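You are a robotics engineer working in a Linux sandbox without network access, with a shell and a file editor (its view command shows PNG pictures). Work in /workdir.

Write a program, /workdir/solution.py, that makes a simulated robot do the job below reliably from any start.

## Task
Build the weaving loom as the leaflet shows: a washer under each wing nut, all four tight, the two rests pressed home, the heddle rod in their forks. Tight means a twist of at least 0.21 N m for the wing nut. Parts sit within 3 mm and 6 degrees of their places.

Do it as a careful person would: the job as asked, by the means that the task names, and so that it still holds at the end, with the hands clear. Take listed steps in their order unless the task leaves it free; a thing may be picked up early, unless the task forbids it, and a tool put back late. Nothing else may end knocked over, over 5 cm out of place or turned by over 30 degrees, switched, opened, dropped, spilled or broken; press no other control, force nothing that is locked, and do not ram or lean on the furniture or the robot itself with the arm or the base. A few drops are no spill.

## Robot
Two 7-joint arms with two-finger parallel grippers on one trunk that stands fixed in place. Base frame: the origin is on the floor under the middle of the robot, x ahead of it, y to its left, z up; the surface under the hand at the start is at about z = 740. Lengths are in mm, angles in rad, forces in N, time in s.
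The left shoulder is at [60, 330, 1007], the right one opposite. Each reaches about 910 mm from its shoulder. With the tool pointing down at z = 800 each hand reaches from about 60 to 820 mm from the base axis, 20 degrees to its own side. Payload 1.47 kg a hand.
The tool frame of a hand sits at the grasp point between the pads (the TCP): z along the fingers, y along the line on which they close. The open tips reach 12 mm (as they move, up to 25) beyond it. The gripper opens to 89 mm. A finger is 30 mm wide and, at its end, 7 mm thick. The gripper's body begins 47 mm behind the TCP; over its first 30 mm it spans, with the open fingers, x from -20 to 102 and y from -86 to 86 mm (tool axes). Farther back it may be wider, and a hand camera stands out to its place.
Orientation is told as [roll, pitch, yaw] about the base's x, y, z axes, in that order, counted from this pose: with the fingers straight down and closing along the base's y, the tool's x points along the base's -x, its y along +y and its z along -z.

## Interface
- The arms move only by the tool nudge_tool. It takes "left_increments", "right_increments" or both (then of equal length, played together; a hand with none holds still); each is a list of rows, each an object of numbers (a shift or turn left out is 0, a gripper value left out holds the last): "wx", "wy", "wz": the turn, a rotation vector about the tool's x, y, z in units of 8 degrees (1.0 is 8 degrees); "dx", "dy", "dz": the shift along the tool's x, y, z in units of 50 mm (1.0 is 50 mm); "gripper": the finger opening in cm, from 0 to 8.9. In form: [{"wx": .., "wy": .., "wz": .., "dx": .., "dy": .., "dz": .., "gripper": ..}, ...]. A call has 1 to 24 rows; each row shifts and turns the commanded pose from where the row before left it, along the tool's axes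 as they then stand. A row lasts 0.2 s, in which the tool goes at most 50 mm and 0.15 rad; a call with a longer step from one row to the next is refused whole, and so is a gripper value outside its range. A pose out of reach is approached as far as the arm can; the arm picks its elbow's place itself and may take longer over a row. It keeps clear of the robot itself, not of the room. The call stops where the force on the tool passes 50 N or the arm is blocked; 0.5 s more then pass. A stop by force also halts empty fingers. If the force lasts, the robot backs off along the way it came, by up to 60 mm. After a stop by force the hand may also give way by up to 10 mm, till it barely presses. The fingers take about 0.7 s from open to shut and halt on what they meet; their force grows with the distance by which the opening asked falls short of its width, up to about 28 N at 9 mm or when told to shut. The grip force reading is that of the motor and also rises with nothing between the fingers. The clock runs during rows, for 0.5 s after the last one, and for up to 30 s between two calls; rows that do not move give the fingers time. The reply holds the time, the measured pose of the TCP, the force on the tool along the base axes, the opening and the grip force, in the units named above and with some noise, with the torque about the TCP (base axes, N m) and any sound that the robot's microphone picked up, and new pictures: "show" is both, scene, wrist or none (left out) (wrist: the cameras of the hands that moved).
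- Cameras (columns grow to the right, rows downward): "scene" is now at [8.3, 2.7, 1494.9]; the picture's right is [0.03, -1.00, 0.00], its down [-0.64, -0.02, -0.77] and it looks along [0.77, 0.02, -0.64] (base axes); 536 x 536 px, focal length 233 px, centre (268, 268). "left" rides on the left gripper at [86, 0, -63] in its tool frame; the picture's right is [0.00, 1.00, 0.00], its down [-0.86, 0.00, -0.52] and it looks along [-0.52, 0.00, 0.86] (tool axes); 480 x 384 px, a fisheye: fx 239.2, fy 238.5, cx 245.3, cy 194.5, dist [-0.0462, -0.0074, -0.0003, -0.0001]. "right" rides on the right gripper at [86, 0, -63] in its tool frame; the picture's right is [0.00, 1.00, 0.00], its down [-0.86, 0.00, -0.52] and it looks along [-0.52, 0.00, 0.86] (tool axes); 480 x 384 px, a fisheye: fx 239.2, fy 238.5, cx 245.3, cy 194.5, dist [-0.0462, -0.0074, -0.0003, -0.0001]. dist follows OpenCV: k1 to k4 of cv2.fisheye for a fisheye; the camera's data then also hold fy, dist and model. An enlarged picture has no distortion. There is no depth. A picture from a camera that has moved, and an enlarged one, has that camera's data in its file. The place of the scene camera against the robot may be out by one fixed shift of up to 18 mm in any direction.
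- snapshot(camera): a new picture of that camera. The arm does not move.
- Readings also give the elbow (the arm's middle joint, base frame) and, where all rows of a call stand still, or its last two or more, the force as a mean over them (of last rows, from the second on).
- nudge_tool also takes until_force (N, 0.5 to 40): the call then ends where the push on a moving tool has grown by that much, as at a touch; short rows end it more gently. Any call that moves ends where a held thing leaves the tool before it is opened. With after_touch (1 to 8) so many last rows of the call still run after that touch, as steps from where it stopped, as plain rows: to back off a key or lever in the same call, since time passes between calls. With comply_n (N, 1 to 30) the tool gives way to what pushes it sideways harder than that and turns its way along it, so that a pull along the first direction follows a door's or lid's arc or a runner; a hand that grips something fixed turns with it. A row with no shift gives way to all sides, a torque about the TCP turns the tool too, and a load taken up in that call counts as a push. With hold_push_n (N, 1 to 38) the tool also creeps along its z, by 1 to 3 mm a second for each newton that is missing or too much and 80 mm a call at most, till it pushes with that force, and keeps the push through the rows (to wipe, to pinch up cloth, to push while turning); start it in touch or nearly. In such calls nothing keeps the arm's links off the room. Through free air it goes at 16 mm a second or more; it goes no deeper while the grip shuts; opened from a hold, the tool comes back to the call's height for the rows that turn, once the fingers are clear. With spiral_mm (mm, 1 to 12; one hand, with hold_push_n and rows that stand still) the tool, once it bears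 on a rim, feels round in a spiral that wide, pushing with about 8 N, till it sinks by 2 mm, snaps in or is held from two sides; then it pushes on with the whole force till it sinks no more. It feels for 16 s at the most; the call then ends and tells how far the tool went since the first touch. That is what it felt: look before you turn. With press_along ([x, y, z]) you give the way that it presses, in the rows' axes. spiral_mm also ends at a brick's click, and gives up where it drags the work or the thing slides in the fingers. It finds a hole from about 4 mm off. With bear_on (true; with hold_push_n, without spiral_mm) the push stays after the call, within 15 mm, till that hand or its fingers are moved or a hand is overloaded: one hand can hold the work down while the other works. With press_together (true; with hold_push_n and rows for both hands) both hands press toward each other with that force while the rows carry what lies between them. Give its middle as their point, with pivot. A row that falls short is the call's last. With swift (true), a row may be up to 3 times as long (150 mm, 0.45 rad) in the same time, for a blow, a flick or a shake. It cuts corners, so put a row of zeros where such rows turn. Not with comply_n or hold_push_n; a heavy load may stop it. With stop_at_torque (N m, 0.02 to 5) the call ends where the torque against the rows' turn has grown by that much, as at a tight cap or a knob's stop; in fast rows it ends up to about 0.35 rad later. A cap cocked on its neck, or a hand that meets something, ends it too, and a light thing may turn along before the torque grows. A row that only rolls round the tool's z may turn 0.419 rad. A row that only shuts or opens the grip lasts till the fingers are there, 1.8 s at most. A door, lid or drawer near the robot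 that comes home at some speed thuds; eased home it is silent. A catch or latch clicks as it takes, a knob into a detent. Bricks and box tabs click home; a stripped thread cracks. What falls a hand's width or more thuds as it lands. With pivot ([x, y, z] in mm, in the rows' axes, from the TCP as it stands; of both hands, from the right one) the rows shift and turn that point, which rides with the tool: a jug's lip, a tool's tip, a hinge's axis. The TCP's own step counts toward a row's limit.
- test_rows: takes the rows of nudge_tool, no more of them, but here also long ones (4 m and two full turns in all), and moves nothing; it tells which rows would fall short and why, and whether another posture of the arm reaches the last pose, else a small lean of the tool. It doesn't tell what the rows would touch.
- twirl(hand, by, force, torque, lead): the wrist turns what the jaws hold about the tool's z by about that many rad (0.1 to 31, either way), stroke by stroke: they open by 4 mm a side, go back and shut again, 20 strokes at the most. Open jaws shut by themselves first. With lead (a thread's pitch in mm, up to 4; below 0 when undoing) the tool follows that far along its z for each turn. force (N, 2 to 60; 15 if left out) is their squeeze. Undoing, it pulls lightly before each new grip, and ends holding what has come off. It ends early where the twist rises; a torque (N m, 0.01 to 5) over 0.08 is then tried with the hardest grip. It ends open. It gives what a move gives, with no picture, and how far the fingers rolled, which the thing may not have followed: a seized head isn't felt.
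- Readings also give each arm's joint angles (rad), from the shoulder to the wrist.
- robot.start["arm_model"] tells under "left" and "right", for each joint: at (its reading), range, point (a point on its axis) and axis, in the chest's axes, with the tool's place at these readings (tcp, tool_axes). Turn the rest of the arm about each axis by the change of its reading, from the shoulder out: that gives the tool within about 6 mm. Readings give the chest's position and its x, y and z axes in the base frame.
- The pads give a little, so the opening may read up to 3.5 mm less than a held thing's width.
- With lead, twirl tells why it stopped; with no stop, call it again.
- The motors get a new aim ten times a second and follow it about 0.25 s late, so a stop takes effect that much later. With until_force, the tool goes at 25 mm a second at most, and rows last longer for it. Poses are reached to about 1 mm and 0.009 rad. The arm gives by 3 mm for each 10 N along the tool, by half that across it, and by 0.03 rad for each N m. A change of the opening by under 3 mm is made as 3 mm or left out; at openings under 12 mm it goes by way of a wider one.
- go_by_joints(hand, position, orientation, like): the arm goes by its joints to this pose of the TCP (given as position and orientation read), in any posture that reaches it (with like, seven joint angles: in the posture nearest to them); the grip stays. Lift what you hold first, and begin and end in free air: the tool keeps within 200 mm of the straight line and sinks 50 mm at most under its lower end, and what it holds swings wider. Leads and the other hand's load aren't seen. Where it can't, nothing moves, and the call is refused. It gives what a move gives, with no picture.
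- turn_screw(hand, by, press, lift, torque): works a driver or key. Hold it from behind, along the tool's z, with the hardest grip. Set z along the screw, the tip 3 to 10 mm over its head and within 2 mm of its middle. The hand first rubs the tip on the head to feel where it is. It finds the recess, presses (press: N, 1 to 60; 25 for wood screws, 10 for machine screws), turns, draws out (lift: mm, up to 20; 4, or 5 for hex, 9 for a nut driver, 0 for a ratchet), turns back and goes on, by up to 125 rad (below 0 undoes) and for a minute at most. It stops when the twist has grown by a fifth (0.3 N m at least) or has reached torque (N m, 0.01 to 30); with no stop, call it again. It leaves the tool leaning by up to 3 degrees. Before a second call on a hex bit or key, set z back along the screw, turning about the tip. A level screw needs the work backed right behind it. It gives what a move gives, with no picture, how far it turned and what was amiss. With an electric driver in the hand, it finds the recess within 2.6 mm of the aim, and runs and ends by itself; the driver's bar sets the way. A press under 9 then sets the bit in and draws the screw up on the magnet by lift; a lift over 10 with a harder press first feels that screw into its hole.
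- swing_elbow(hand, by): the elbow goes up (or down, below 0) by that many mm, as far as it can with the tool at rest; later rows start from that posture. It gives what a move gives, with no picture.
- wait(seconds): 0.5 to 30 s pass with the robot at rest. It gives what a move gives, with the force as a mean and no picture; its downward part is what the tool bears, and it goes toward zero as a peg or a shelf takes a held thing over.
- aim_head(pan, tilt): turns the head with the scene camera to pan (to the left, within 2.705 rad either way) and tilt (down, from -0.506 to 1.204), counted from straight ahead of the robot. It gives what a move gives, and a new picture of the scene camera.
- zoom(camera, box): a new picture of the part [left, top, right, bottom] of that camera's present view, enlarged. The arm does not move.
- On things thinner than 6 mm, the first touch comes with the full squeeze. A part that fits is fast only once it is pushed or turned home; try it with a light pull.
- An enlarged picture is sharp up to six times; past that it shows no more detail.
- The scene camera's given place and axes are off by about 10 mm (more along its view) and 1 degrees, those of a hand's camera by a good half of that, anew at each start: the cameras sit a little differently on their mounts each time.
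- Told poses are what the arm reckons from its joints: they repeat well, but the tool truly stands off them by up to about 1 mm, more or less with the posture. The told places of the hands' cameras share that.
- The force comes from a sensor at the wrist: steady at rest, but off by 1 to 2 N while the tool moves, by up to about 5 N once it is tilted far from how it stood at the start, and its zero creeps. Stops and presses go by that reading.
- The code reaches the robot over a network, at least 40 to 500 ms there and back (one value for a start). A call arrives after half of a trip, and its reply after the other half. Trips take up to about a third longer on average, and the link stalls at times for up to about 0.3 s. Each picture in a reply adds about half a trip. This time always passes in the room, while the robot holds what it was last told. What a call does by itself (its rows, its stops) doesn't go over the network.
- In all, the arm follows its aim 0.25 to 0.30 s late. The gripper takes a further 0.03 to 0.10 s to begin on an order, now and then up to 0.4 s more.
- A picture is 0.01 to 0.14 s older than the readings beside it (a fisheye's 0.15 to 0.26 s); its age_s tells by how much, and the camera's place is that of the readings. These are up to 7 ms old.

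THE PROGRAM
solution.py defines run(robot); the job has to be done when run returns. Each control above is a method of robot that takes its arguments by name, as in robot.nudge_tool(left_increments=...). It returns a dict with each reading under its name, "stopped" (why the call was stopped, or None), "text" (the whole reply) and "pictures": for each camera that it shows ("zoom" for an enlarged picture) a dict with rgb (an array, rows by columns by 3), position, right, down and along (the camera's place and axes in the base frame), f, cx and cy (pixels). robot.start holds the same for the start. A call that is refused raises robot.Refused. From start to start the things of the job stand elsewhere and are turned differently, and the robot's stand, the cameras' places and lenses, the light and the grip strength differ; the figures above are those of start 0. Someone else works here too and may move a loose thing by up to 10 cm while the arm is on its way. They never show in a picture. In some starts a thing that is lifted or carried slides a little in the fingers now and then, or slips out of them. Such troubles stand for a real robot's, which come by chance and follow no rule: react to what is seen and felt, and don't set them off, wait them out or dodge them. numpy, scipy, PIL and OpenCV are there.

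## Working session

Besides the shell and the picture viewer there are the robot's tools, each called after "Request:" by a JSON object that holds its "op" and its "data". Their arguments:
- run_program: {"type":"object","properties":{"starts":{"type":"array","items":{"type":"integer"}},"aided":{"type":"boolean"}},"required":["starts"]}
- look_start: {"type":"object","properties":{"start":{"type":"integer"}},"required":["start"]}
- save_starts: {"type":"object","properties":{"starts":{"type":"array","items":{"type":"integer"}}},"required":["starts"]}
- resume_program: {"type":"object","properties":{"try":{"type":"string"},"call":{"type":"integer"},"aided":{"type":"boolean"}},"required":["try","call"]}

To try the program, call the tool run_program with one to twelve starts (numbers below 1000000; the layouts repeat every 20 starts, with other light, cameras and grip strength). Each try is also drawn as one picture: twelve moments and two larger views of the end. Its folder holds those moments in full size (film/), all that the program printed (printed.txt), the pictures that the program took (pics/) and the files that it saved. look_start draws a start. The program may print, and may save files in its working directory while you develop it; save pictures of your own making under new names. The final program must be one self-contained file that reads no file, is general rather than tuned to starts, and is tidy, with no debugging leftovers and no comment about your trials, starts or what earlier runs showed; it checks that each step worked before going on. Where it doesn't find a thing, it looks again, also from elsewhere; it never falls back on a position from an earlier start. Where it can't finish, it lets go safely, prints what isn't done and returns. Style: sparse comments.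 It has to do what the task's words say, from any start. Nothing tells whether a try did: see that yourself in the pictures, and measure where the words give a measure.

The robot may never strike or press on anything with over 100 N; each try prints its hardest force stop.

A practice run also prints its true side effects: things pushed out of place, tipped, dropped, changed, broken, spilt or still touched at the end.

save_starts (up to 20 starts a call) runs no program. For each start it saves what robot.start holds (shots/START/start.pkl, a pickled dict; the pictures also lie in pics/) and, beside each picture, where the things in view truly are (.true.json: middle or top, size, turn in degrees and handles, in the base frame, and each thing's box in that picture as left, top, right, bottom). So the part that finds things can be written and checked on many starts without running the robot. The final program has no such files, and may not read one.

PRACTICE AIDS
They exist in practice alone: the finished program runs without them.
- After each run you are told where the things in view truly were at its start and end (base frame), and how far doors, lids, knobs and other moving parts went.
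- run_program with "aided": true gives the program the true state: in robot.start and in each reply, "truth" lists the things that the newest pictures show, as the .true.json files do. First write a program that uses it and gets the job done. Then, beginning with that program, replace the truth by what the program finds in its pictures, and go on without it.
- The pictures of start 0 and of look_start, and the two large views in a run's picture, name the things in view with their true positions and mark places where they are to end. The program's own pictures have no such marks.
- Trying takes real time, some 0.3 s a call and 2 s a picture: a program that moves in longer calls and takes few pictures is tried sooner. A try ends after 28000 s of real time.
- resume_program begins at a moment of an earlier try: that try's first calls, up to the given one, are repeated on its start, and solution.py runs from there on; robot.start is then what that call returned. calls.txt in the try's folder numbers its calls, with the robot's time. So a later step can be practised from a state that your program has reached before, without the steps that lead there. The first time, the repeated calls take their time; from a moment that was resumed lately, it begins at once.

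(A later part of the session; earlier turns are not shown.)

```bash
cd /workdir; cat bench.py hand.py
```

```text
from see import *


def levelled(thing):
    """Its pose, with the axes that are nearly level made so."""
    R = thing.T[:3, :3]
    for k in (0, 1):
        if abs(R[2, k]) < 0.045:
            R = turn(np.cross(R[:, k], unit(R[:, k] * [1, 1, 0]))) @ R
    return frame(R, thing.middle - R @ thing.kind.middle)


class Bench:
    """The board and the things on the table, as they were last seen."""

    def __init__(self, views):
        P = grid(np.arange(250, 1000, 6.0), np.arange(-650, 800, 6.0), BOARD_Z)
        level = top_view(views, P, lambda view, P: np.clip(-5 * view.hues(view.project(P)).sum(-1) - 0.3, -1, 1))
        score, place, yaw = best_bar(level, P, 360, 880, np.radians(np.arange(-12, 13, 2)), rim=30)
        if score < 0.2:
            raise Trouble('the board is not in sight')
        self.holders = Thing(holders, frame(rz(yaw), place), built=True)
        self.things = [self.holders]

    @property
    def board(self):
        return self.holders.T

    @property
    def wall(self):
        """Where the things that stand behind the board begin."""
        return self.board[0, 3] + 183

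    def cast(self, views):
        """The board's hues in these views."""
        P = apply(self.board, grid(np.linspace(-160, 160, 30), np.linspace(-420, 420, 70), 0).reshape(-1, 3))
        hues = np.vstack([view.hues(view.project(P))[view.sees(P)] + view.cast for view in views])
        return np.median(hues[hues.sum(1) < np.percentile(hues.sum(1), 75)], 0)

    def all(self, kind, built=None):
        return [t for t in self.things if t.kind is kind and built in (None, t.built)]

    def near(self, point, distance, skip=()):
        return [t for t in self.things if t not in skip and t.gap(point)[0] < distance]

    def ground(self, P, margin=0.0):
        on_board = (np.abs(apply(inv(self.board), P)[..., :2]) < [180 + margin, 440 + margin]).all(-1)
        return np.where(on_board, BOARD_Z, TABLE_Z)

    def height_over_support(self, thing, skip):
        P = thing.points
        height = (P[:, 2] - self.ground(P, -0.8)).min()
        in_hole = np.linalg.norm((P[:, None] - apply(self.board, HOLDER_HOLES))[..., :2], axis=2).min(1) < 5.5
        for other in self.near(thing.middle, thing.kind.radius, [thing, *skip]):
            Q = P[~in_hole] if other is self.holders else P
            if other.gap(Q).min() < 3:
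                height = min([height] + [h for h in np.arange(-6, 3.1, 0.5) if other.gap(Q - h * UP).min() < -0.7][:1])
        return height

    def fit(self, views, thing, spread, reach, skip=(), **how):
        """The thing's pose after a fit to the edges in these views, and the share of its edges that were met."""
        others = self.near(thing.middle, thing.kind.radius + 50, [thing, *skip])
        views = [v.behind(others) for v in views if v.inside(v.project(thing.points[::20])).any()]
        centred = frame(p=thing.middle)
        local = inv(centred) @ thing.T
        x, met = fit(lambda x: [(v, thing.kind.shape, nudged(centred, x) @ local) for v in views], spread, reach, **how)
        return nudged(centred, x) @ local, met

    def set_down(self, thing, view, limit, skip=()):
        """Slides the thing along the line of sight until it bears on what is under it."""
        sight = unit(thing.middle - view.T[:3, 3])
        height = self.height_over_support(thing, skip)
        if abs(height) < limit and sight[2] < -0.4:
            thing.T = frame(p=-sight * height / sight[2]) @ thing.T
            return 0.0
        return height

    def best_pose(self, views, kind, middle, skip=(), slack=8.0, guess=None, held=False):
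        """The small part of that kind near the point, in whichever way it lies, and how sure that is."""
        known = self.near(middle, 90, skip)

        def score(thing, spread, reach, **how):
            thing.T, met = self.fit(views, thing, spread, reach, skip, **how)
            return met * np.mean([agreement(view, thing, known) for view in views])

        found = []
        for view in views:
            for T in match(view, kind, middle, known, slack):
                thing = Thing(kind, T)
                if not held:
                    self.set_down(thing, view, kind.radius, skip)
                found.append(thing)
        found += [] if guess is None else [Thing(kind, guess)]
        found.sort(key=lambda thing: -score(thing, [3, 3, 3, 20, 20, 20], 0.09 * kind.radius, step=6, rounds=5))
        ranked = []
        for thing in found[:3]:
            sure = score(thing, [4, 4, 4, 10, 10, 10], 1.2)
            if not held:
                thing.T = levelled(thing)
                off = self.set_down(thing, views[0], 5 if len(views) == 1 else 2, skip)
                sure *= 0.7 if off else 1
            ranked.append((thing, sure))
        return max(ranked, key=lambda f: f[1])

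    def search(self, views, kind, count, corner, extent):
        """Looks in that stretch of the table for so many more things of the kind, and adds those that it finds."""
        cell = 3.0 if kind.radius > 60 else 1.5
        height = {rail: 17, beam: 14, rod: 11}.get(kind, 7)
        P = grid(*(np.arange(c, c + e, cell) for c, e in zip(corner, extent)), BOARD_Z + height)
        finder = self.find_bars if kind.radius > 60 else self.find_washers if kind is washer else self.find_small
        found = []
        for thing in finder(views, kind, P) if count else ():
            self.things.append(thing)
            found.append(thing)
            if len(found) == count:
                break
        return found

    def colour_map(self, views, kind, P):
        return top_view(views, P, lambda view, P: evidence(view, kind, P, self.things))

    def find_bars(self, views, kind, P):
        level = self.colour_map(views, kind, P)
        length = 170 if kind is rod else kind.size[0]
        for _ in range(5):
            score, place, yaw = best_bar(level, P, length, kind.size[1], np.radians(np.arange(0, 180, 4)))
            if score < 0.35:
                return
            thing = Thing(kind, frame(rz(yaw), [*place[:2], self.ground(place) - kind.shape.V[:, 2].min()]))
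            thing.T, _ = self.fit(views, thing, [8, 8, 1, 0.5, 0.5, 5], 8, step=8)
            thing.T, met = self.fit(views, thing, [4, 4, 3, 3, 3, 2], 3, step=8)
            if met > 0.4:
                self.set_down(thing, self.views_of(views, thing.middle)[0], 6)
                yield thing
            level[thing.gap(P * [1, 1, 0] + thing.middle * UP).reshape(level.shape) < 6] = 0

    def views_of(self, views, point):
        """The best view of the point, and one from elsewhere if that is nearly as good."""
        def worth(view):
            rim = np.abs(2 * view.project(point) / view.size - 1).max() + 70 * view.scale(point) / view.size[0]
            return view.sees(point[None])[0] * view.scale(point) * min(1, 2 - rim) ** 4 * unit(view.T[:3, 3] - point)[2]

        best, *others = sorted(views, key=worth, reverse=True)
        return [best] + [v for v in others if worth(v) > 0.3 * worth(best) and np.linalg.norm(v.T[:3, 3] - best.T[:3, 3]) > 40][:1]

    def find_small(self, views, kind, P):
        level = self.colour_map(views, kind, P).clip(0)
        disc = cv2.getStructuringElement(cv2.MORPH_ELLIPSE, (int(1.05 * kind.radius) | 1,) * 2).astype(np.float32)
        doubtful = []
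        for _ in range(kind.count + 4):
            share = cv2.filter2D(level, -1, disc / disc.sum())
            if share.max() < 0.1:
                break
            place = P[np.unravel_index(share.argmax(), share.shape)]
            best = self.views_of(views, place)
            view = best[0]
            thing, sure = self.best_pose(best, kind, place, slack=0.4 * kind.radius)
            if sure > 0.35:
                level[covered(view, [(kind.shape, thing.T)], view.project(P), int(4 * view.scale(place)))] = 0
                yield thing
            else:
                level[np.linalg.norm(P - place, axis=-1) < 0.8 * kind.radius] = 0
                doubtful.append((sure, thing))
        for sure, thing in sorted(doubtful, key=lambda f: -f[0]):
            if sure > 0.1:
                yield thing

    def find_washers(self, views, kind, P):
        peaks = []
        for view in views:
            corners = view.on_plane(box((0, view.size[0]), (0, view.size[1]), (0,))[:, :2], P[0, 0, 2])
            low, high = np.maximum(corners.min(0), P[0, 0]), np.minimum(corners.max(0), P[-1, -1])
            if (high - low)[:2].min() > 30:
                Q = grid(np.arange(low[0], high[0], 0.8), np.arange(low[1], high[1], 0.8), P[0, 0, 2])
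                score = ring_map(view, Q)
                tops = (score == cv2.dilate(score, np.ones((15, 15), np.uint8))) & (score > 0.6)
                peaks += [(s, p, view) for s, p in zip(score[tops], Q[tops])]
        for _, place, view in sorted(peaks, key=lambda f: -f[0])[:30]:
            thing = Thing(kind, frame(self.board[:3, :3], place))
            self.set_down(thing, view, 20)
            if all(np.linalg.norm((t.middle - thing.middle)[:2]) > 9 for t in self.all(washer)):
                thing.T, met = self.fit([view], thing, [3, 3, 0.3, 0, 0, 0], 2, step=2)
                if met > 0.6:
                    yield thing
from bench import *

DOWN = np.diag([-1.0, 1.0, -1.0])
LIKED = np.array([0.3, 0.4, 0.0, 1.3, 0.0, 0.9, 0.0])
SEEDS = [LIKED, LIKED + [0, 0, 0, 0.8, 1.5, 0, -2.2], LIKED + [0, 0, 0, 0.8, -1.5, 0, 2.2]]
SWING_Z = BOARD_Z + 90


def pointing(yaw, pitch=0.0):
    """Tool axes: at yaw 0 the camera is on the far side; pitch leans the hand back from its camera."""
    return rz(yaw + np.pi) @ DOWN @ turn([0, pitch, 0])


def lifted(T, height):
    return shifted(T, height * UP)


class Arm:
    def __init__(self, model, chest):
        self.at, self.range = np.array(model['at']), np.array(model['range'])
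        self.point, self.axis = np.array(model['point']) + chest, unit(model['axis'])
        self.tool = frame(Rot.from_matrix(np.transpose(model['tool_axes'])).as_matrix(), np.add(model['tcp'], chest))
        self.shoulder = self.point[0]
        self.wrist = apply(inv(self.tool), self.point[5])
        self.span = 648.9
        self.solved = {}

    def forward(self, q):
        T, points, axes = np.eye(4), [], []
        for R, p, a in zip(turn(self.axis * (q - self.at)[:, None]), self.point, self.axis):
            points.append(T[:3, :3] @ p + T[:3, 3]), axes.append(T[:3, :3] @ a)
            T = T @ frame(R, p - R @ p)
        return T @ self.tool, np.array(points), np.array(axes)

    def balls(self, q):
        """Centres and radii of balls that hold the forearm and the wrist."""
        T, points, axes = self.forward(q)
        wrist, hinge, z = points[5], axes[5], T[:3, 2]
        back = axes[4] * np.sign(axes[4] @ (points[3] - wrist))
        top = T[:3, 3] + z * self.wrist[2]
        centres = [wrist - 15 * hinge, wrist + 55 * hinge, wrist + 90 * back + 45 * hinge, wrist + 180 * back + 15 * hinge,
                   wrist + 260 * back, top, top + 60 * z, top + 120 * z]
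        return np.array(centres), np.array([48, 48, 55, 55, 55, 48, 45, 45.0])

    def slack(self, T):
        """How much farther the arm could stretch at this pose."""
        z = T[..., :3, 2]
        d = T[..., :3, 3] + z * self.wrist[2] - self.shoulder
        along = (d * z).sum(-1)
        return self.span - np.hypot(along, np.sqrt((d * d).sum(-1) - along ** 2) - np.hypot(*self.wrist[:2]))

    def solve(self, goal, q, liked=None, rounds=50):
        q = np.array(q, float)
        for i in range(rounds):
            T, points, axes = self.forward(q)
            e = np.r_[(goal[:3, 3] - T[:3, 3]) / 300, Rot.from_matrix(goal[:3, :3] @ T[:3, :3].T).as_rotvec()]
            settling = liked is not None and i < rounds // 2
            if not settling and np.linalg.norm(e) < 1e-3:
                return q
            J = np.vstack([np.cross(axes, T[:3, 3] - points).T / 300, axes.T])
            back = J.T @ np.linalg.inv(J @ J.T + 5e-4 * np.eye(6))
            d = back @ e
            if settling:
                d += 0.3 * (np.eye(7) - back @ J) @ (liked - q)
            q = np.clip(q + d / max(1, np.abs(d).max() / 0.4), self.range[:, 0] + 0.05, self.range[:, 1] - 0.05)
        return None

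    def ease(self, q):
        """Above 0 where the joints have room, and the wrist and elbow stay clear of the table and the trunk."""
        elbow, wrist = self.forward(q)[1][[3, 5]]
        return min(250 * (np.minimum(q - self.range[:, 0], self.range[:, 1] - q).min() - 0.22), wrist[2] - TABLE_Z - 100,
                   elbow[2] - TABLE_Z - 250, np.hypot(*wrist[:2]) - 260, wrist[0] - 150)

    def posture(self, goal, ease=0):
        """Joint angles near the pose with at least that ease, or None."""
        key = (ease, *np.r_[goal[:3, 3] / 20, goal[:3, 0] * 12, goal[:3, 2] * 12].round())
        if self.slack(goal) < 5:
            return None
        if key not in self.solved:
            found = (self.solve(goal, seed, LIKED) for seed in SEEDS)
            self.solved[key] = next((q for q in found if q is not None and self.ease(q) > ease), None)
        return self.solved[key]


class Hand:
    def __init__(self, robot, state, name):
        self.robot, self.state, self.name = robot, state, name
        self.side = 1 if name == 'left' else -1
        self.arm = Arm(state['arm_model'][name], state['chest position'])
        self.lens = View(state['pictures'][name])
        self.mount = inv(self.pose) @ self.lens.told
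        self.fix, self.cast = np.eye(4), np.zeros(2)
        self.aim, self.rested = self.pose, True
        self.load, self.grasp = None, None

    def reading(self, what):
        return np.array(self.state[f'{self.name}_{what}'], float)

    @property
    def pose(self):
        return frame(Rot.from_euler('xyz', self.reading('orientation')).as_matrix() @ DOWN, self.reading('position'))

    @property
    def opening(self):
        return float(self.reading('gripper_width'))

    @property
    def joints(self):
        return self.reading('joint angles')

    @property
    def winding(self):
        """The last joint's angle, counted so that it falls as a screw is tightened."""
        return -self.joints[6] * np.sign(self.arm.axis[6] @ self.arm.tool[:3, 2])

    def call(self, control, **args):
        """Tells why the move ended early, if it did."""
        try:
            reply = getattr(self.robot, control)(**args)
        except self.robot.Refused as refusal:
            self.aim = self.pose
            raise Refusal(str(refusal))
        self.state.update(reply)
        off = inv(self.aim) @ self.pose
        give = np.linalg.norm(self.reading('wrist_force'))
        if reply['stopped'] or np.linalg.norm(off[:3, 3]) > 2.5 + 0.4 * give or angle_of(off[:3, :3]) > 0.025 + 0.002 * give:
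            self.aim = self.pose
        self.rested = False
        if self.load:
            self.load.T = self.pose @ self.grasp
            if 'left the tool' in (reply['stopped'] or ''):
                name, self.load = self.load.kind.name, None
                raise Lost(f'a {name} has slipped out of the hand')
        return reply['stopped'] or ('the arm leant on something' if 'leant on' in reply['text'] else None)

    def way(self, start, goal, step):
        """Poses along a straight line, turning evenly."""
        spin = Rot.from_matrix(goal[:3, :3] @ start[:3, :3].T).as_rotvec()
        shift = goal[:3, 3] - start[:3, 3]
        n = int(np.ceil(max(np.linalg.norm(shift) / step, np.linalg.norm(spin) / 0.14, 1e-3)))
        return [frame(turn(spin * s) @ start[:3, :3], start[:3, 3] + shift * s) for s in np.arange(1, n + 1) / n]

    def follow(self, poses, pause=0, openings=None, **how):
        """Plays the poses, then that many still rows, with openings by row; tells why the hand stopped, if it did."""
        poses = poses + poses[-1:] * pause
        for first in range(0, len(poses), 24):
            rows = []
            for i, T in enumerate(poses[first:first + 24], first):
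                d = inv(self.aim) @ T
                values = np.r_[d[:3, 3] / 50, Rot.from_matrix(d[:3, :3]).as_rotvec() / np.radians(8)].round(6)
                rows.append({k: float(v) for k, v in zip(('dx', 'dy', 'dz', 'wx', 'wy', 'wz'), values) if v})
                if i in (openings or {}):
                    rows[-1]['gripper'] = float(np.clip(openings[i], 0, 89)) / 10
                rows[-1] = rows[-1] or {'dz': 0.0}
                self.aim = T
            stopped = self.call('nudge_tool', **{f'{self.name}_increments': rows}, **how)
            if stopped:
                return stopped
        self.rested = pause > 1
        return None

    def move(self, *goals, step=40.0, **how):
        poses = [self.aim]
        for goal in goals:
            poses += self.way(poses[-1], goal, step)
        return self.follow(poses[1:], **how)

    def shift(self, by, **how):
        return self.move(shifted(self.aim, by), **how)

    def rolled(self, angle, step=0.41):
        """The poses of a turn about the tool's own axis."""
        n = int(np.ceil(abs(angle) / step + 1e-6))
        return [self.aim @ frame(rz(angle * s)) for s in np.arange(1, n + 1) / n]

    def wound(self, angle, step=0.41):
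        return self.rolled(self.winding - angle, step)

    def settle(self, goal, within=0.35, lever=30.0):
        """Works off what the joints leave short of the pose."""
        for _ in range(4):
            off = goal[:3, :3] @ self.pose[:3, :3].T
            miss = goal[:3, 3] - self.pose[:3, 3]
            if max(np.linalg.norm(miss[:2]), abs(miss[2]) / 2, lever * angle_of(off)) < within:
                break
            self.move(frame(off @ self.aim[:3, :3], self.aim[:3, 3] + miss), pause=1)

    def grip(self, opening):
        stopped = self.follow([self.aim], openings={0: opening})
        self.rested = True
        return stopped

    def rest(self):
        if not self.rested:
            self.follow([self.aim])
            self.rested = True

    def above(self, T, height):
        """The pose so much higher, drawn in as far as the arm's reach asks."""
        T = lifted(T, height)
        while self.arm.slack(T) < 6:
            T = shifted(T, 2 * unit((self.arm.shoulder - T[:3, 3]) * [1, 1, 0.2]))
        return T

    def outline(self):
        """The corners of the hand and its load, in tool axes."""
        corners = [box(*b) for b in hand_boxes(self.opening)]
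        return np.vstack(corners + ([apply(self.grasp, self.load.kind.shape.V)] if self.load else []))

    def route(self, a, b, wall, depth=3):
        """Postures by which the joints go from a to b in nearly straight legs, high enough and short of the wall."""
        outline, path, low, far = self.outline(), [], [], []
        for q in np.linspace(a, b, 13):
            T, (centres, radii) = self.arm.forward(q)[0], self.arm.balls(q)
            swept = apply(T, outline)
            path.append(T)
            low.append(SWING_Z - min(swept[:, 2].min(), (centres[:, 2] - radii).min()))
            far.append(max(swept[:, 0].max(), (centres[:, 0] + radii).max()) - wall + 15)
        line = np.array(path)[:, :3, 3] - path[0][:3, 3]
        stray = np.linalg.norm(line - np.linspace(0, line[-1], 13), axis=1).max()
        if depth == 0 or (stray < 140 and max(low) < max(low[0], low[-1], 10) + 8 and max(far) < max(far[0], far[-1], -2) + 2
                          and line[:, 2].min() > min(line[-1, 2], 0) - 30):
            return [b]
        middle = self.arm.solve(self.above(shifted(path[6], -max(max(far) + 10, 0) * X), max(max(low), 0)), (a + b) / 2)
        middle = (a + b) / 2 if middle is None else middle
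        return self.route(a, middle, wall, depth - 1) + self.route(middle, b, wall, depth - 1)

    def swing(self, posture, wall):
        for q in self.route(self.joints, posture, wall):
            self.aim = T = self.arm.forward(q)[0]
            stopped = self.call('go_by_joints', hand=self.name, position=T[:3, 3].tolist(), like=q.tolist(),
                                orientation=Rot.from_matrix(T[:3, :3] @ DOWN).as_euler('xyz').tolist())
            self.aim = self.pose
            self.insist(stopped)

    def travel(self, goal, wall=np.inf, opening=None):
        """Goes up, over by the joints, and down to the pose, keeping on this side of the wall."""
        like = next((q for q in (self.arm.posture(goal, ease) for ease in (0, -40)) if q is not None), None)
        if like is None:
            raise Trouble(f'the {self.name} hand cannot reach {goal[:3, 3].round()}')
        off = inv(self.aim) @ goal
        if np.linalg.norm(off[:3, 3]) > 50 or angle_of(off[:3, :3]) > 0.35 or np.abs(like - self.joints).max() > 0.5:
            start, end = (self.above(T, max(SWING_Z - apply(T, self.outline())[:, 2].min(), 0)) for T in (self.aim, goal))
            if start[2, 3] > self.aim[2, 3] + 5:
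                self.insist(self.move(start, step=30))
            exact = self.arm.solve(end, like)
            like = like if exact is None else exact
            try:
                self.swing(like, wall)
            except Refusal:
                self.insist(self.move(self.above(self.aim, 60)))
                self.swing(self.arm.posture(frame(pointing(0), [450, 300 * self.side, 960])), wall)
                self.swing(like, wall)
        self.insist(self.move(goal, step=30, pause=2, openings=None if opening is None else {0: opening}))

    def insist(self, stopped):
        if stopped:
            raise Trouble(f'the {self.name} hand was stopped: {stopped}')

    def view(self, picture):
        view = View(picture, self.fix, self.cast)
        view.tool = view.told @ inv(self.mount)
        body = [box(*b) for b in hand_boxes(self.opening)[[0, 2, 7, 10]]]
        view.hidden_by = [(Shape(finger_parts(self.opening) + body), view.tool)]
        view.margin = 0.3 if self.opening < 5 else 1.5
        return view

    def zoom(self, left, top, right, bottom):
        self.rest()
        reply = self.robot.zoom(camera=self.name, box=[int(left), int(top), int(right), int(bottom)])
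        return self.view(reply['pictures']['zoom'])

    def look(self, points, margin=8.0):
        """An enlarged picture that holds these points with a margin in mm."""
        self.rest()
        self.lens.T = self.pose @ self.mount @ self.fix
        points = np.reshape(points, (-1, 3))
        uv = self.lens.project(points)
        half = np.clip(np.ptp(uv, axis=0).max() / 2 + margin * self.lens.scale(points.mean(0)), 36, 150)
        centre = np.clip((uv.min(0) + uv.max(0)) / 2, half, self.lens.size - half)
        return self.zoom(*(centre - half), *(centre + half))

    def eye_pose(self, target, yaw, height):
        """The upright pose that has the camera so high over the target."""
        R = pointing(yaw)
        return frame(R, target + height * UP - R @ self.mount[:3, 3])

    def study_fingers(self):
        """Finds how the camera sits on its mount from the outlines of the fingers."""
        self.travel(frame(pointing(-self.side * 1.9, 0.85), [370, 400 * self.side, 890]))
        self.fingers = []
        for opening, area in ((89, (120, 134, 370, 384)), (50, (150, 194, 340, 384)), (20, (160, 200, 330, 370))):
            self.grip(opening)
            view = self.zoom(*area)
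            view.hidden_by = []
            self.fingers.append((view, finger_shape(self.opening)))
        tries = []
        for x, y in ((0, 0), (6, 0), (-6, 0), (0, 7), (0, -7)):
            tries.append(self.fit_mount(frame(p=[x, y, 0]), 9))
            if tries[-1][-1] > 0.9:
                break
        self.fix = self.fit_mount(max(tries, key=lambda found: found[-1])[0], 1)[0]

    def fit_mount(self, fix, reach, stands=(), board=np.eye(4)):
        """The camera's mount and the board's pose that best suit the fingers and these sets of views."""
        def place(x):
            to_told = inv(nudged(fix, x))
            items = [(v, shape, v.T @ to_told @ inv(self.mount)) for v, shape in self.fingers]
            for k, views in enumerate(stands):
                error = nudged(views[0].tool, x[9 + 6 * k:]) @ inv(views[0].tool)
                seen = to_told @ inv(views[0].told) @ error @ nudged(board, np.r_[x[6:8], 0, 0, 0, x[8]])
                items += [(v, shape, v.T @ seen) for v in views for shape in (BOARD, FIXTURES)]
            return items

        x, met = fit(place, [8, 8, 8, 1, 1, 1, 8, 8, 2] + [0.5, 0.5, 0.7, 0.12, 0.12, 0.12] * len(stands), reach, rounds=7)
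        return nudged(fix, x), nudged(board, np.r_[x[6:8], 0, 0, 0, x[8]]), met
```

```bash
cd /workdir; cat plan.py
```

```text
from hand import *
from collections import namedtuple
from itertools import islice, product

PAD_HALF, PAD_INSET = 14.5, 1.4
QUARTER, HALF = frame(rz(np.pi / 2)), frame(rz(np.pi))
Carry = namedtuple('Carry', 'cost thing hand grip tool opening grasp goal release')


def both(*values):
    return (0.0,) + tuple(s * v for v in values for s in (1, -1))


def either_way(T):
    return [(0.0, T), (0.0, T @ HALF)]


def frames(R, places):
    T = np.tile(frame(R), (len(places), 1, 1))
    T[:, :3, 3] = places
    return T


def distance(boxes, P):
    """The least distance, along an axis, of these points from these boxes."""
    return min([np.maximum(b[:, 0] - P, P - b[:, 1]).max(1).min() for b in boxes]) if len(P) else np.inf


class Grip:
    """A way to hold a kind: the pads close along axis on an anchor, which lies one of these margins inside them."""

    def __init__(self, axis, width, anchors, margins, pitches=(0.0,), rolls=(0.0,), floor=1.5, cost=0.0, slack=14):
        self.axis, self.width, self.floor, self.slack = axis, width, floor, slack
        self.anchors = np.array(anchors, float)
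        self.turns = [(turn([0, p, 0]), turn([r, 0, 0]), cost + 1.6 * abs(p) + 8 * abs(r)) for p, r in product(pitches, rolls)]
        seats = np.array([(x, m) for m in margins for x in both(7.0, PAD_HALF - m)])
        self.seats = np.c_[seats[:, 0], np.zeros(len(seats)), tip_depth(width) - PAD_INSET - seats[:, 1]]
        self.seat_costs = 2 * (1 - seats[:, 1] / margins[0]) ** 2 + 0.6 * (seats[:, 0] / 12) ** 4
        tips = np.vstack([p[p[:, 2] > 0] for p in finger_parts(width)[:2]])
        tips = tips[np.abs(tips[:, 1]) > width / 2 + 3]
        body = np.vstack([box(*b) for b in hand_boxes(width + slack)[:4]])
        self.lows = np.vstack([tips, body])
        self.heights = np.r_[np.full(len(tips), floor), np.full(len(body), 5.0)]

    def poses(self, T):
        """Costs, tool poses, and those poses square to the thing, as it sits once the pads have closed."""
        anchors = apply(T, self.anchors)[:, None]
        costs = (np.linalg.norm(self.anchors - self.anchors[0], axis=1)[:, None] / 40 + self.seat_costs).ravel()
        for sign, (pitch, roll, cost) in product((1, -1), self.turns):
            y = sign * T[:3, :3] @ self.axis
            z = unit(y[2] * y - UP)
            square = np.stack([np.cross(y, z), y, z], 1) @ pitch
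            if abs(y[2]) < 0.7 and abs((square @ roll)[2, 1]) < 0.6:
                yield (costs + cost,) + tuple(frames(R, (anchors - self.seats @ R.T).reshape(-1, 3)) for R in (square @ roll, square))


def bar_grip(width, height, margins):
    return Grip(Y, width, [(x, 0, height) for x in both(25, 50, 70)], margins, both(0.15, 0.3, 0.45), both(0.1, 0.2, 0.3))


LEANS = both(0.15, 0.3, 0.45, 0.6, 0.75, 0.9, 1.05, 1.17)
NUT_WINGS = Grip(Y, 2.5, [(0, 0, 14.5)], [3.8])
GRIPS = {
    rail: [bar_grip(32, 10, [5.5, 3, 1])],
    beam: [bar_grip(30, 8, [4.5, 2, 0.5])],
    rod: [bar_grip(22, 0, [6.5, 4.5, 3])],
    washer: [Grip(Y, 18.06, [(0, 0, 0.8)], [3.0, 2.3], both(0.12, 0.25, 0.38, 0.5))],
    nut: [Grip(X, 31.8, [(0, 0, NUT_TIP)], [4, 3, 2.5, 2.1, 1.7], LEANS, both(0.1, 0.2), floor=-0.2, slack=9)],
    rest: [Grip(X, 40, [(0, 0, z) for z in (24, 16, 31)], [7, 5, 4, 3], LEANS, both(0.15), floor=0.8),
           Grip(Y, 16, [(0, 0, 17)], [7, 4], LEANS, cost=0.3),
           Grip(UP, 50, [(0, 0, 13)], [5, 3], both(0.2), cost=3.0)],
}
LYING = {nut: turn([np.radians(116), 0, 0]), rest: turn([np.pi / 2, 0, 0])}


class Planner:
    def __init__(self, bench, hands):
        self.bench, self.hands = bench, hands
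        self.failed = []

    def clear_of_room(self, grip, tools):
        clear = (tools[:, 2, 2] < -0.22) & ((tools[:, 2, :3] @ grip.lows.T - grip.heights).min(1) + tools[:, 2, 3] >= TABLE_Z)
        P = grip.lows @ tools[clear, :3, :3].transpose(0, 2, 1) + tools[clear, None, :3, 3]
        clear[clear] = ((P[..., 2] - self.bench.ground(P, 1.5) >= grip.heights) & (P[..., 0] < self.bench.wall)).all(1)
        return clear

    def crowding(self, grip, tool, own, others):
        """A cost for how little room the hand has there, and the opening that suits it; None if it has no room."""
        back = inv(tool)
        own, others = apply(back, own), apply(back, others)
        others = others[(np.abs(others - [35, 0, -50]) < [80, 90, 110]).all(1)]
        for slack, cost in ((grip.slack, 0.0), (8, 0.3), (5.5, 1.0)):
            boxes = hand_boxes(grip.width + slack)
            fingers = boxes[[5, 6, 8, 9]]
            fingers[0, 1, 0], fingers[2, 1, 1] = grip.width / 2, -grip.width / 2
            fingers[[0, 2], 2, 1] = tip_depth(grip.width)
            near = min(distance(fingers, others), distance(boxes[[0, 1, 2, 3, 4, 7, 10]], np.vstack([own, others])) - 3)
            if near > (3.0 if slack > 6 else 0.8):
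                return cost + 0.3 * max(3 - near, 0), grip.width + slack
        return None

    def strain(self, hand, tool, load=None):
        """A cost for how hard the pose is on the arm; None if it is out of reach or the arm would touch something."""
        q = hand.arm.posture(tool) if hand.arm.slack(tool) > 7 else None
        if q is None:
            return None
        centres, radii = hand.arm.balls(q)
        centres += tool[:3, 3] - hand.arm.forward(q)[0][:3, 3]
        room = min((centres[:, 2] - radii - self.bench.ground(centres, 40)).min(), (self.bench.wall - centres[:, 0] - radii).min())
        low = centres[:, 2] - radii < SWING_Z
        if low.any():
            room = min([room] + [(t.gap(centres[low]) - radii[low]).min() for t in self.bench.things if t is not load]
                       + [(600 - np.abs(centres[low, 1] - self.bench.board[1, 3]) - radii[low]).min()])
        if room < 12:
            return None
        tried = sum(h is hand and angle_of(T[:3, :3].T @ tool[:3, :3]) < 0.2 and np.linalg.norm((T - tool)[:3, 3]) < 15 for h, T in self.failed)
        return (max(25 - hand.arm.slack(tool), 0) / 25 + max(abs(q[6]) - 2.4, 0) + max(30 - room, 0) / 30
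                + 0.05 * np.abs(q - LIKED).sum() + 1.2 * tried)

    def surroundings(self, thing, place):
        return np.vstack([t.points for t in self.bench.near(place, 260, [thing])] + [np.zeros((1, 3))])

    def carries(self, thing, T, goals, grips, hands=None, limit=np.inf):
        """The cheapest way to take the thing at T and bring it to one of the (cost, pose) goals with one grip."""
        picks = []
        for grip in grips if goals else ():
            for costs, tools, squares in grip.poses(T):
                picks += [(costs[k], grip, tools[k], squares[k]) for k in np.flatnonzero(self.clear_of_room(grip, tools))]
        points = thing.kind.points[::3]
        others = self.surroundings(thing, T[:3, 3])
        goal_costs, poses = np.array([g[0] for g in goals]), np.array([g[1] for g in goals])
        around, best = {}, None
        for cost, grip, tool, square in sorted(picks, key=lambda p: p[0]):
            if cost + goal_costs.min() >= limit - 0.5:
                break
            ends = poses @ inv(T) @ square
            end_costs = goal_costs + 0.5 * np.arccos(np.clip(-ends[:, 2, 2], -1, 1))
            ks = np.flatnonzero(self.clear_of_room(grip, ends) & (cost + end_costs < limit))
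            room = self.crowding(grip, tool, apply(T, points), others) if len(ks) else None
            for hand in (hands or self.hands) if room else ():
                near = ks[hand.arm.slack(ends[ks]) > 7]
                strain = self.strain(hand, tool) if len(near) else None
                if strain is None:
                    continue
                there = inv(hand.aim) @ tool
                so_far = cost + room[0] + strain + 0.5 * (angle_of(there[:3, :3]) > 0.3 or np.linalg.norm(there[:3, 3]) > 120)
                for k in near[np.argsort(end_costs[near])]:
                    if so_far + end_costs[k] >= limit - 0.2:
                        break
                    strain = self.strain(hand, ends[k], thing)
                    if strain is not None and so_far + end_costs[k] + strain < limit:
                        if k not in around:
                            around[k] = self.surroundings(thing, poses[k][:3, 3])
                        release = self.crowding(grip, ends[k], apply(poses[k], points), around[k])
                        total = so_far + end_costs[k] + strain + release[0] if release else np.inf
                        if total < limit:
                            best, limit = Carry(total, thing, hand, grip, tool, room[1], inv(square) @ T, poses[k], release[1]), total
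        return best

    def laid(self, kind, R, place):
        """The pose with these axes that has the middle over the place and the lowest point on the ground."""
        T = frame(R, np.r_[place[:2], 0] - R @ kind.middle)
        return lifted(T, self.bench.ground(place) - apply(T, kind.shape.V)[:, 2].min())

    def free_places(self, count, thing=None):
        """Bare places on the table before the board, the handiest first."""
        long = thing is not None and thing.kind.radius > 60
        places = apply(self.bench.board, grid([-235, -275, -315, -355], np.arange(-400, 401, 50.0), 0).reshape(-1, 3))
        reach = np.linspace(-1, 1, 15)[:, None] * Y * (thing.kind.radius if long else 30)
        others = [t for t in self.bench.things if t is not thing or not long]
        handy = [440, thing.middle[1] if long else 0]
        free = []
        for p in sorted(places, key=lambda p: np.linalg.norm(p[:2] - handy)):
            if (len(free) < count and p[0] > 310 and all(np.linalg.norm(p - other) > 70 for other in free)
                    and min(t.gap(p + reach).min() for t in others) > (45 if long else 60)):
                free.append(p)
        return free

    def resting_poses(self, thing, count):
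        """Poses on bare places in which the thing lies steadily."""
        if thing.kind is washer:
            places = [apply(self.bench.board, [x, STRIP_Y, 8]) for x in np.arange(-120, 61, 30.0)]
            return [frame(self.bench.board[:3, :3], p) for p in places
                    if np.linalg.norm(thing.middle - p) > 20 and all(t.gap(p)[0] > 18 for t in self.bench.all(washer) if t is not thing)]
        if thing.kind in LYING:
            turns = [rz(a) @ LYING[thing.kind] for a in np.arange(8) * np.pi / 4]
        else:
            turns = [rz(np.pi / 2)]
        return [self.laid(thing.kind, R, p) for p in self.free_places(count, thing) for R in turns]

    def resting_goals(self, thing):
        return [goal for T in self.resting_poses(thing, 3) for goal in either_way(T)]

    def upright_goals(self):
        """Poses on a bare place from which a wing nut that is let go comes to stand on its foot."""
        return [(2 * tilt ** 2, self.laid(nut, rz(yaw) @ turn([tilt, 0, 0]), p)) for p in self.free_places(5)
                for yaw in np.arange(12) * np.pi / 6 for tilt in both(0.3, 0.45, 0.56, 0.65, 0.72)]

    def cheapest(self, things, goals_of, grips, limit=np.inf):
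        best = None
        for thing in things:
            best = self.carries(thing, thing.T, goals_of(thing), grips, limit=best.cost if best else limit) or best
        return best

    def first_carry(self, things, goals, grips):
        """A carry of one of the things to a goal, else to a place from which one is possible; and whether it is the former."""
        def stops(thing):
            found = []
            for T in self.resting_poses(thing, 3):
                onward = self.carries(thing, T, goals, grips, limit=7) if len(found) < 12 else None
                found += [(onward.cost + 1.5, T @ way) for way in (np.eye(4), HALF)] if onward else []
            return found

        direct = self.cheapest(things, lambda thing: goals, grips, 9)
        if direct and direct.cost < 5.5:
            return direct, True
        stop = self.cheapest(things, stops, GRIPS[things[0].kind], direct.cost if direct else 14)
        return (stop, False) if stop else (direct, True)

    def has_room(self, thing, T):
        """Whether the hand could come straight down around the thing at T."""
        grip, own, others = GRIPS[thing.kind][0], apply(T, thing.kind.points[::3]), self.surroundings(thing, T[:3, 3])
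        return any(self.crowding(grip, tool, own, others) for _, tools, _ in islice(grip.poses(T), 1)
                   for tool in tools[self.clear_of_room(grip, tools)])

    def slides(self, thing):
        """Cost, direction and length of the slides that would bring the thing into the open."""
        points, others = thing.points[::3], self.bench.near(thing.middle, 110, [thing])
        for yaw, length in product(np.arange(16) * np.pi / 8, (20, 40, 60)):
            d = rz(yaw) @ X
            gaps = [min([t.gap(points + s * d).min() for t in others] + [25]) for s in np.linspace(0, length, 7)]
            after = points + length * d
            outside = (np.abs(apply(inv(self.bench.board), after)[:, :2]) - [180, 440]).max(1)
            if min(gaps) > min(gaps[0], 1) - 1.5 and after[:, 0].max() < self.bench.wall - 40 and (outside.max() < -5 or outside.min() > 8):
                ends = (self.laid(thing.kind, rz(a) @ thing.T[:3, :3], thing.middle + length * d) for a in both(0.5))
                yield length / 40 + d[0] / 3 - gaps[-1] / 10 - 1.5 * sum(self.has_room(thing, T) for T in ends), d, length

    def push(self, things):
        """The cost, thing, hand and ends of the best stroke by which the shut fingers push a thing into the open."""
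        boxes, sole, best = hand_boxes(0), box((-16, 16), (-7, 7), (0,)), None
        slides = sorted(((*slide, thing) for thing in things for slide in self.slides(thing)), key=lambda s: s[0])
        for (cost, d, length, thing), quarter, aside in product(slides, range(4), both(5, 10)):
            cost += abs(aside) / (20, 10)[quarter % 2 == 0] + 0.3 * (quarter % 2 == 0)
            if best and cost > best[0] - 0.3:
                continue
            R = pointing(np.arctan2(d[1], d[0]) + quarter * np.pi / 2)
            line = thing.middle + aside * np.cross(UP, d) + np.arange(-70, length + 1, 2.0)[:, None] * d
            floor = self.bench.ground((line[15:, None] + sole @ R.T).reshape(-1, 3), 2).max()
            tools = frames(R, line * [1, 1, 0] + (floor + 1.5 + tip_depth(0)) * UP)
            touch = next((k for k, T in enumerate(tools) if distance(boxes, apply(inv(T), thing.points[::3])) < 0), 0)
            stroke, others = tools[touch - 3:touch + length // 2 + 1], self.surroundings(thing, thing.middle)
            if touch < 3 or min(distance(boxes, apply(inv(T), others)) for T in stroke[::4]) < 2:
                continue
            for hand in self.hands:
                strains = [self.strain(hand, T) for T in stroke[[0, -1]]]
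                if None not in strains and (best is None or cost + max(strains) < best[0]):
                    best = cost + max(strains), thing, hand, stroke[0], stroke[-1]
        return best
```

```bash
cd /workdir; cat work.py
```

```text
from plan import *


class Worker:
    """Finds, takes and puts down things with either hand."""

    def __init__(self, robot):
        self.robot, self.state = robot, dict(robot.start)
        self.hands = [Hand(robot, self.state, name) for name in ('left', 'right')]
        self.busy = list(self.hands)
        self.bench = self.planner = self.carry = None
        self.surveys = 0

    def park(self, hand):
        hand.travel(frame(pointing(0, 0.1), [380, 520 * hand.side, 980]), self.bench.wall)

    def go(self, hand, goal, **how):
        for other in self.busy:
            if other is not hand:
                self.park(other)
        self.busy = [hand]
        hand.travel(goal, self.bench.wall, **how)

    def prepare(self):
        try:
            self.bench = Bench([View(picture) for picture in self.state['pictures'].values()])
        except Trouble:
            views = []
            for hand in self.hands:
                hand.travel(frame(pointing(0, 0.2), [480, 280 * hand.side, 1080]))
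                views.append(hand.view(self.robot.snapshot(camera=hand.name)['pictures'][hand.name]))
            self.bench = Bench(views)
        self.planner = Planner(self.bench, self.hands)
        for hand in self.hands:
            hand.study_fingers()
        self.busy, views = [], []
        for hand in self.hands:
            middle = apply(self.bench.board, [-70, 330 * hand.side, 0])
            self.go(hand, hand.above(hand.eye_pose(middle, 2.2 * hand.side, 200), 0), opening=89)
            side = [hand.look(middle + [x, 0, 0], 130) for x in (-40, 160)]
            tiles = self.overview(hand, 0)
            board = refine(side + tiles, BOARD, self.bench.board, [20, 20, 0, 0, 0, 3], 25, step=12)[0]
            hand.fix, self.bench.holders.T, _ = hand.fit_mount(hand.fix, 5, [side, tiles], board)
            hand.cast = self.bench.cast(tiles)
            for view in tiles:
                view.T, view.cast = view.told @ hand.fix, hand.cast
            views += tiles
        self.take_stock(views)

    def overview(self, hand, variant):
        """Enlarged pictures of the hand's half of the table; each variant is taken from another place."""
        x, y, yaw = ((-130, 250, 0), (-180, 150, 0.7), (-150, 330, -0.7))[variant % 3]
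        place = apply(self.bench.board, [x, y * hand.side, 310])
        self.go(hand, hand.above(frame(pointing(yaw * hand.side, 0.2), place), 0), opening=89)
        return [hand.look(apply(self.bench.board, [x, y * hand.side, 0]), 125) for x in (-290, -70, 110) for y in (110, 330, 520)]

    def survey(self):
        self.surveys += 1
        self.take_stock([view for hand in self.hands for view in self.overview(hand, self.surveys)])

    def take_stock(self, views):
        bench = self.bench
        bench.things = [t for t in bench.things if t.built]
        for kind in (rail, beam, rod, nut, rest, washer):
            bench.search(views, kind, kind.count - len(bench.all(kind)), bench.board[:2, 3] - [420, 560], (600, 1110))

    def pictures_of(self, hand, thing):
        if thing.kind.radius < 60:
            return [hand.look(thing.points, 9)]
        along = thing.kind.points[:, 0]
        return [hand.look(thing.points[s * along > 20], 8) for s in (1, -1)]

    def inspect(self, hand, thing):
        """Measures where a loose thing lies from where the hand is."""
        bench, views = self.bench, self.pictures_of(hand, thing)
        if thing.kind in LYING:
            found, sure = bench.best_pose(views, thing.kind, thing.middle, [thing], guess=thing.T)
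            T, good = found.T, sure > (0.25 if same_turn(found.T[:3, :3], thing.T[:3, :3], 0.15) else 0.4)
        else:
            flat = [0, 0, 0] if thing.kind is washer else [3, 3, 3] if thing.kind is not rod else [0, 0, 3]
            trial = Thing(thing.kind, bench.fit(views, thing, [5, 5, 1.5] + flat, 6 if thing.kind.radius > 60 else 3.5)[0])
            trial.T, met = bench.fit(views, trial, [2, 2, 0.7] + flat, 1.5, skip=[thing], plain=True)
            trial.T = levelled(trial)
            bench.set_down(trial, views[0], 4, [thing])
            T, met = bench.fit(views, trial, [2, 2, 0.7, 0.2, 0.2, flat[2]], 1.5, skip=[thing], plain=True)
            good = met > 0.55
        if not good:
            raise Lost(f'a {thing.kind.name} is not where it was')
        thing.T, thing.studied = T, True

    def study(self, thing):
        """Looks closely, from two sides, at a small thing and those of its kind next to it."""
        bench, kind = self.bench, thing.kind
        group = [t for t in bench.all(kind, built=False) if not t.studied and np.linalg.norm(t.middle - thing.middle) < 2 * kind.radius]
        points = np.vstack([t.points for t in group])
        stands = [(hand, hand.eye_pose(points.mean(0) + 25 * rz(yaw) @ X, yaw, 160)) for hand in self.hands for yaw in (0.0, -0.7, 0.7)]
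        hand, stand = max(stands, key=lambda s: min(s[0].arm.slack(s[1]), 60) + 20 * (s[0] in self.busy) - 20 * abs(s[1][1, 0]))
        self.go(hand, hand.above(stand, 0), opening=89)
        views = [hand.look(points, 0.6 * kind.radius)]
        aside = max((hand.aim @ frame(p=70 * s * Y) for s in (1, -1)), key=hand.arm.slack)
        hand.insist(hand.move(hand.above(aside, 0), pause=2))
        views.append(hand.look(points, 0.6 * kind.radius))
        bench.things = [t for t in bench.things if t not in group]
        found = bench.search(views, kind, len(group), points.min(0)[:2] - 15, np.ptp(points, axis=0)[:2] + 30)
        for t in found:
            better, sure = bench.best_pose(views, kind, t.middle, [t], guess=t.T)
            t.T, t.studied = better.T, sure > 0.25
        if sum(t.studied for t in found) < len(group):
            raise Lost(f'a {kind.name} is not where it was')

    def regard(self, hand):
        """Measures how the load sits in the hand."""
        thing, views = hand.load, self.pictures_of(hand, hand.load)
        thing.T = views[0].tool @ hand.grasp
        long, pinched = thing.kind.radius > 60, hand.opening < 5
        spread = [0.7, 0.7, 0.5, 1, 1, 1] if pinched else [2, 2, 2] + [4 if long else 12] * 3
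        T, met = self.bench.fit(views, thing, spread, 4 if long else 2, step=2 if pinched else 4, plain=pinched)
        if met < 0.7 and thing.kind in LYING and not pinched:
            T = self.bench.best_pose(views, thing.kind, thing.middle, [thing], guess=T, held=True)[0].T
            T = min((T, T @ HALF), key=lambda option: angle_of(option[:3, :3].T @ thing.T[:3, :3]))
        elif met < 0.7 and not pinched:
            wider = self.bench.fit(views, thing, 3 * np.array(spread), 14 if long else 5, rounds=9)
            T = wider[0] if wider[1] > met else T
        thing.T = T
        thing.T, met = self.bench.fit(views, thing, spread, 1.2, plain=True)
        if met < 0.45:
            raise Lost(f'the {thing.kind.name} is not to be seen in the hand')
        hand.grasp = inv(views[0].tool) @ thing.T

    def lower(self, hand, goal, beyond=0.0, force=3.5):
        """Goes down to the pose, slowly at last, and stops at a touch; tells how far above the pose it ends."""
        end = shifted(hand.aim, goal[:3, 3] - hand.pose[:3, 3])
        slow = lifted(end, min(4, hand.aim[2, 3] - end[2, 3]))
        hand.follow(hand.way(hand.aim, slow, 10) + hand.way(slow, lifted(end, -beyond), 1), until_force=force)
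        return hand.pose[2, 3] - goal[2, 3]

    def line_up(self, hand, goal, height, within=0.35, **how):
        """Goes to that height straight above the pose, exactly."""
        over = lifted(goal, height)
        hand.insist(hand.move(over, pause=1, **how))
        hand.settle(over, within, hand.load.kind.radius if hand.load else 30)

    def rise(self, hand, height):
        goal = hand.above(hand.aim, height)
        for _ in range(2):
            first = lifted(hand.aim, min(10, height))
            stopped = hand.follow(hand.way(hand.aim, first, 4) + hand.way(first, goal, 20), pause=2)
            if not stopped:
                break
        hand.insist(stopped)

    def approach(self, carry):
        """Looks at the thing from above its grip; gives the same carry for where it truly lies, if there is one."""
        hand, thing = carry.hand, carry.thing
        self.go(hand, hand.above(carry.tool, 70 if thing.kind.radius > 60 else 42), opening=carry.opening)
        self.inspect(hand, thing)
        exact = self.planner.carries(thing, thing.T, either_way(carry.goal), [carry.grip], [hand], carry.cost + 3)
        if exact and angle_of(exact.tool[:3, :3].T @ carry.tool[:3, :3]) < 0.4 and np.linalg.norm((exact.tool - carry.tool)[:3, 3]) < 60:
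            return exact
        self.planner.failed.append((hand, carry.tool))
        return None

    def clasp(self, carry):
        """Goes down around the thing and grips it; tells whether that worked."""
        hand, grip = carry.hand, carry.grip
        self.line_up(hand, carry.tool, 35, openings={0: carry.opening})
        tips = apply(carry.tool, grip.lows)
        grounded = (tips[:, 2] - self.bench.ground(tips, 1.5)).min() < 0.8
        for other in self.bench.near(carry.thing.middle, carry.thing.kind.radius + 5):
            other.studied &= other.gap(carry.thing.points).min() > 4
        if self.lower(hand, carry.tool, 2.0 * grounded) < 2.5:
            if not hand.grip(max(grip.width - 9, 0)) and max(grip.width - 4, 1.5) < hand.opening < grip.width + 2:
                self.carry = carry
                hand.load, hand.grasp = carry.thing, inv(hand.pose) @ carry.tool @ carry.grasp
                hand.grasp[1, 3] = carry.grasp[1, 3]
                return True
            hand.grip(carry.opening)
        self.planner.failed.append((hand, carry.tool))
        self.rise(hand, 45)
        return False

    def let_go(self, hand, opening, height=50):
        hand.load = None
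        hand.grip(opening)
        self.rise(hand, height)

    def put(self, carry, within=0.8):
        """Sets the load down at the carry's goal and sees how it lies."""
        hand, thing = carry.hand, carry.thing
        planned = carry.goal @ inv(carry.grasp)
        self.go(hand, hand.above(planned, 35))
        self.regard(hand)
        tool = carry.goal @ inv(hand.grasp)
        if thing.kind in LYING:
            held, within = planned @ hand.grasp, 3
            tool = shifted(planned, (self.planner.laid(thing.kind, held[:3, :3], apply(carry.goal, thing.kind.middle)) - held)[:3, 3])
        self.line_up(hand, tool, 8, within, step=10, until_force=5)
        if self.lower(hand, tool, 0.7 if thing.kind is nut else 2.0) > 6:
            raise Trouble(f'something is in the way of the {thing.kind.name}')
        self.let_go(hand, carry.release)
        self.inspect(hand, thing)

    def put_back(self, hand):
        """Sets the load down where it was taken, or failing that where it is."""
        try:
            if hand.pose[2, 3] > self.carry.tool[2, 3] + 3:
                self.go(hand, hand.above(self.carry.tool, 45))
                hand.insist(hand.move(lifted(self.carry.tool, 30)))
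        except Trouble as trouble:
            print(trouble)
        if hand.load:
            P = hand.load.points
            self.lower(hand, lifted(hand.pose, -(P[:, 2] - self.bench.ground(P)).min()), 2.0)
            self.let_go(hand, self.carry.opening)

    def put_aside(self, thing):
        self.put(self.fetch(thing.kind, self.planner.resting_goals(thing), suits=lambda t: t is thing))

    def make_room(self, things):
        """Pushes one of the things, none of which can be gripped, into the open, or moves what hems them in."""
        stroke = self.planner.push(things)
        for kind in () if stroke and stroke[0] < -2.5 else LYING:
            near = self.loose(kind, lambda t: t not in things and min(t.gap(thing.middle)[0] for thing in things) < 90)
            carry = self.planner.cheapest(near, self.planner.resting_goals, GRIPS[kind])
            if carry:
                return self.put_aside(carry.thing)
        if stroke is None:
            raise Trouble(f'there is no way to take a {things[0].kind.name}')
        self.push(*stroke[1:])

    def push(self, thing, hand, start, end):
        self.go(hand, hand.above(start, 45), opening=0)
        self.line_up(hand, start, 40, 0.6)
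        self.planner.failed.append((hand, start))
        if self.lower(hand, start) < 2:
            hand.shift((end - start)[:3, 3], step=4, until_force=10)
            thing.T = shifted(thing.T, 0.8 * (hand.pose - start)[:3, 3] * [1, 1, 0])
            hand.shift(0.1 * (start - end)[:3, 3])
        self.rise(hand, 45)
        for other in self.bench.near(thing.middle, 50):
            other.studied = False

    def loose(self, kind, suits=lambda thing: True):
        """The loose things of a kind; those that may lie in any way have been looked at closely."""
        while kind in LYING and any(not t.studied for t in self.bench.all(kind, built=False)):
            self.study(next(t for t in self.bench.all(kind, built=False) if not t.studied))
        return [t for t in self.bench.all(kind, built=False) if suits(t)]

    def fetch(self, kind, goals, grips=None, suits=lambda thing: True):
        """Ends with a thing of the kind in a hand, in a grip that suits one of the (cost, pose) goals."""
        for _ in range(10):
            things = self.loose(kind, suits)
            if not things:
                raise Lost(f'a {kind.name} is missing')
            carry, final = self.planner.first_carry(things, goals, grips or GRIPS[kind])
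            if carry is None:
                self.make_room(things)
                continue
            carry = self.approach(carry)
            if carry and self.clasp(carry):
                self.rise(carry.hand, 45)
                self.regard(carry.hand)
                if final:
                    return carry
                self.put(carry)
        raise Trouble(f'a {kind.name} could not be taken')
```

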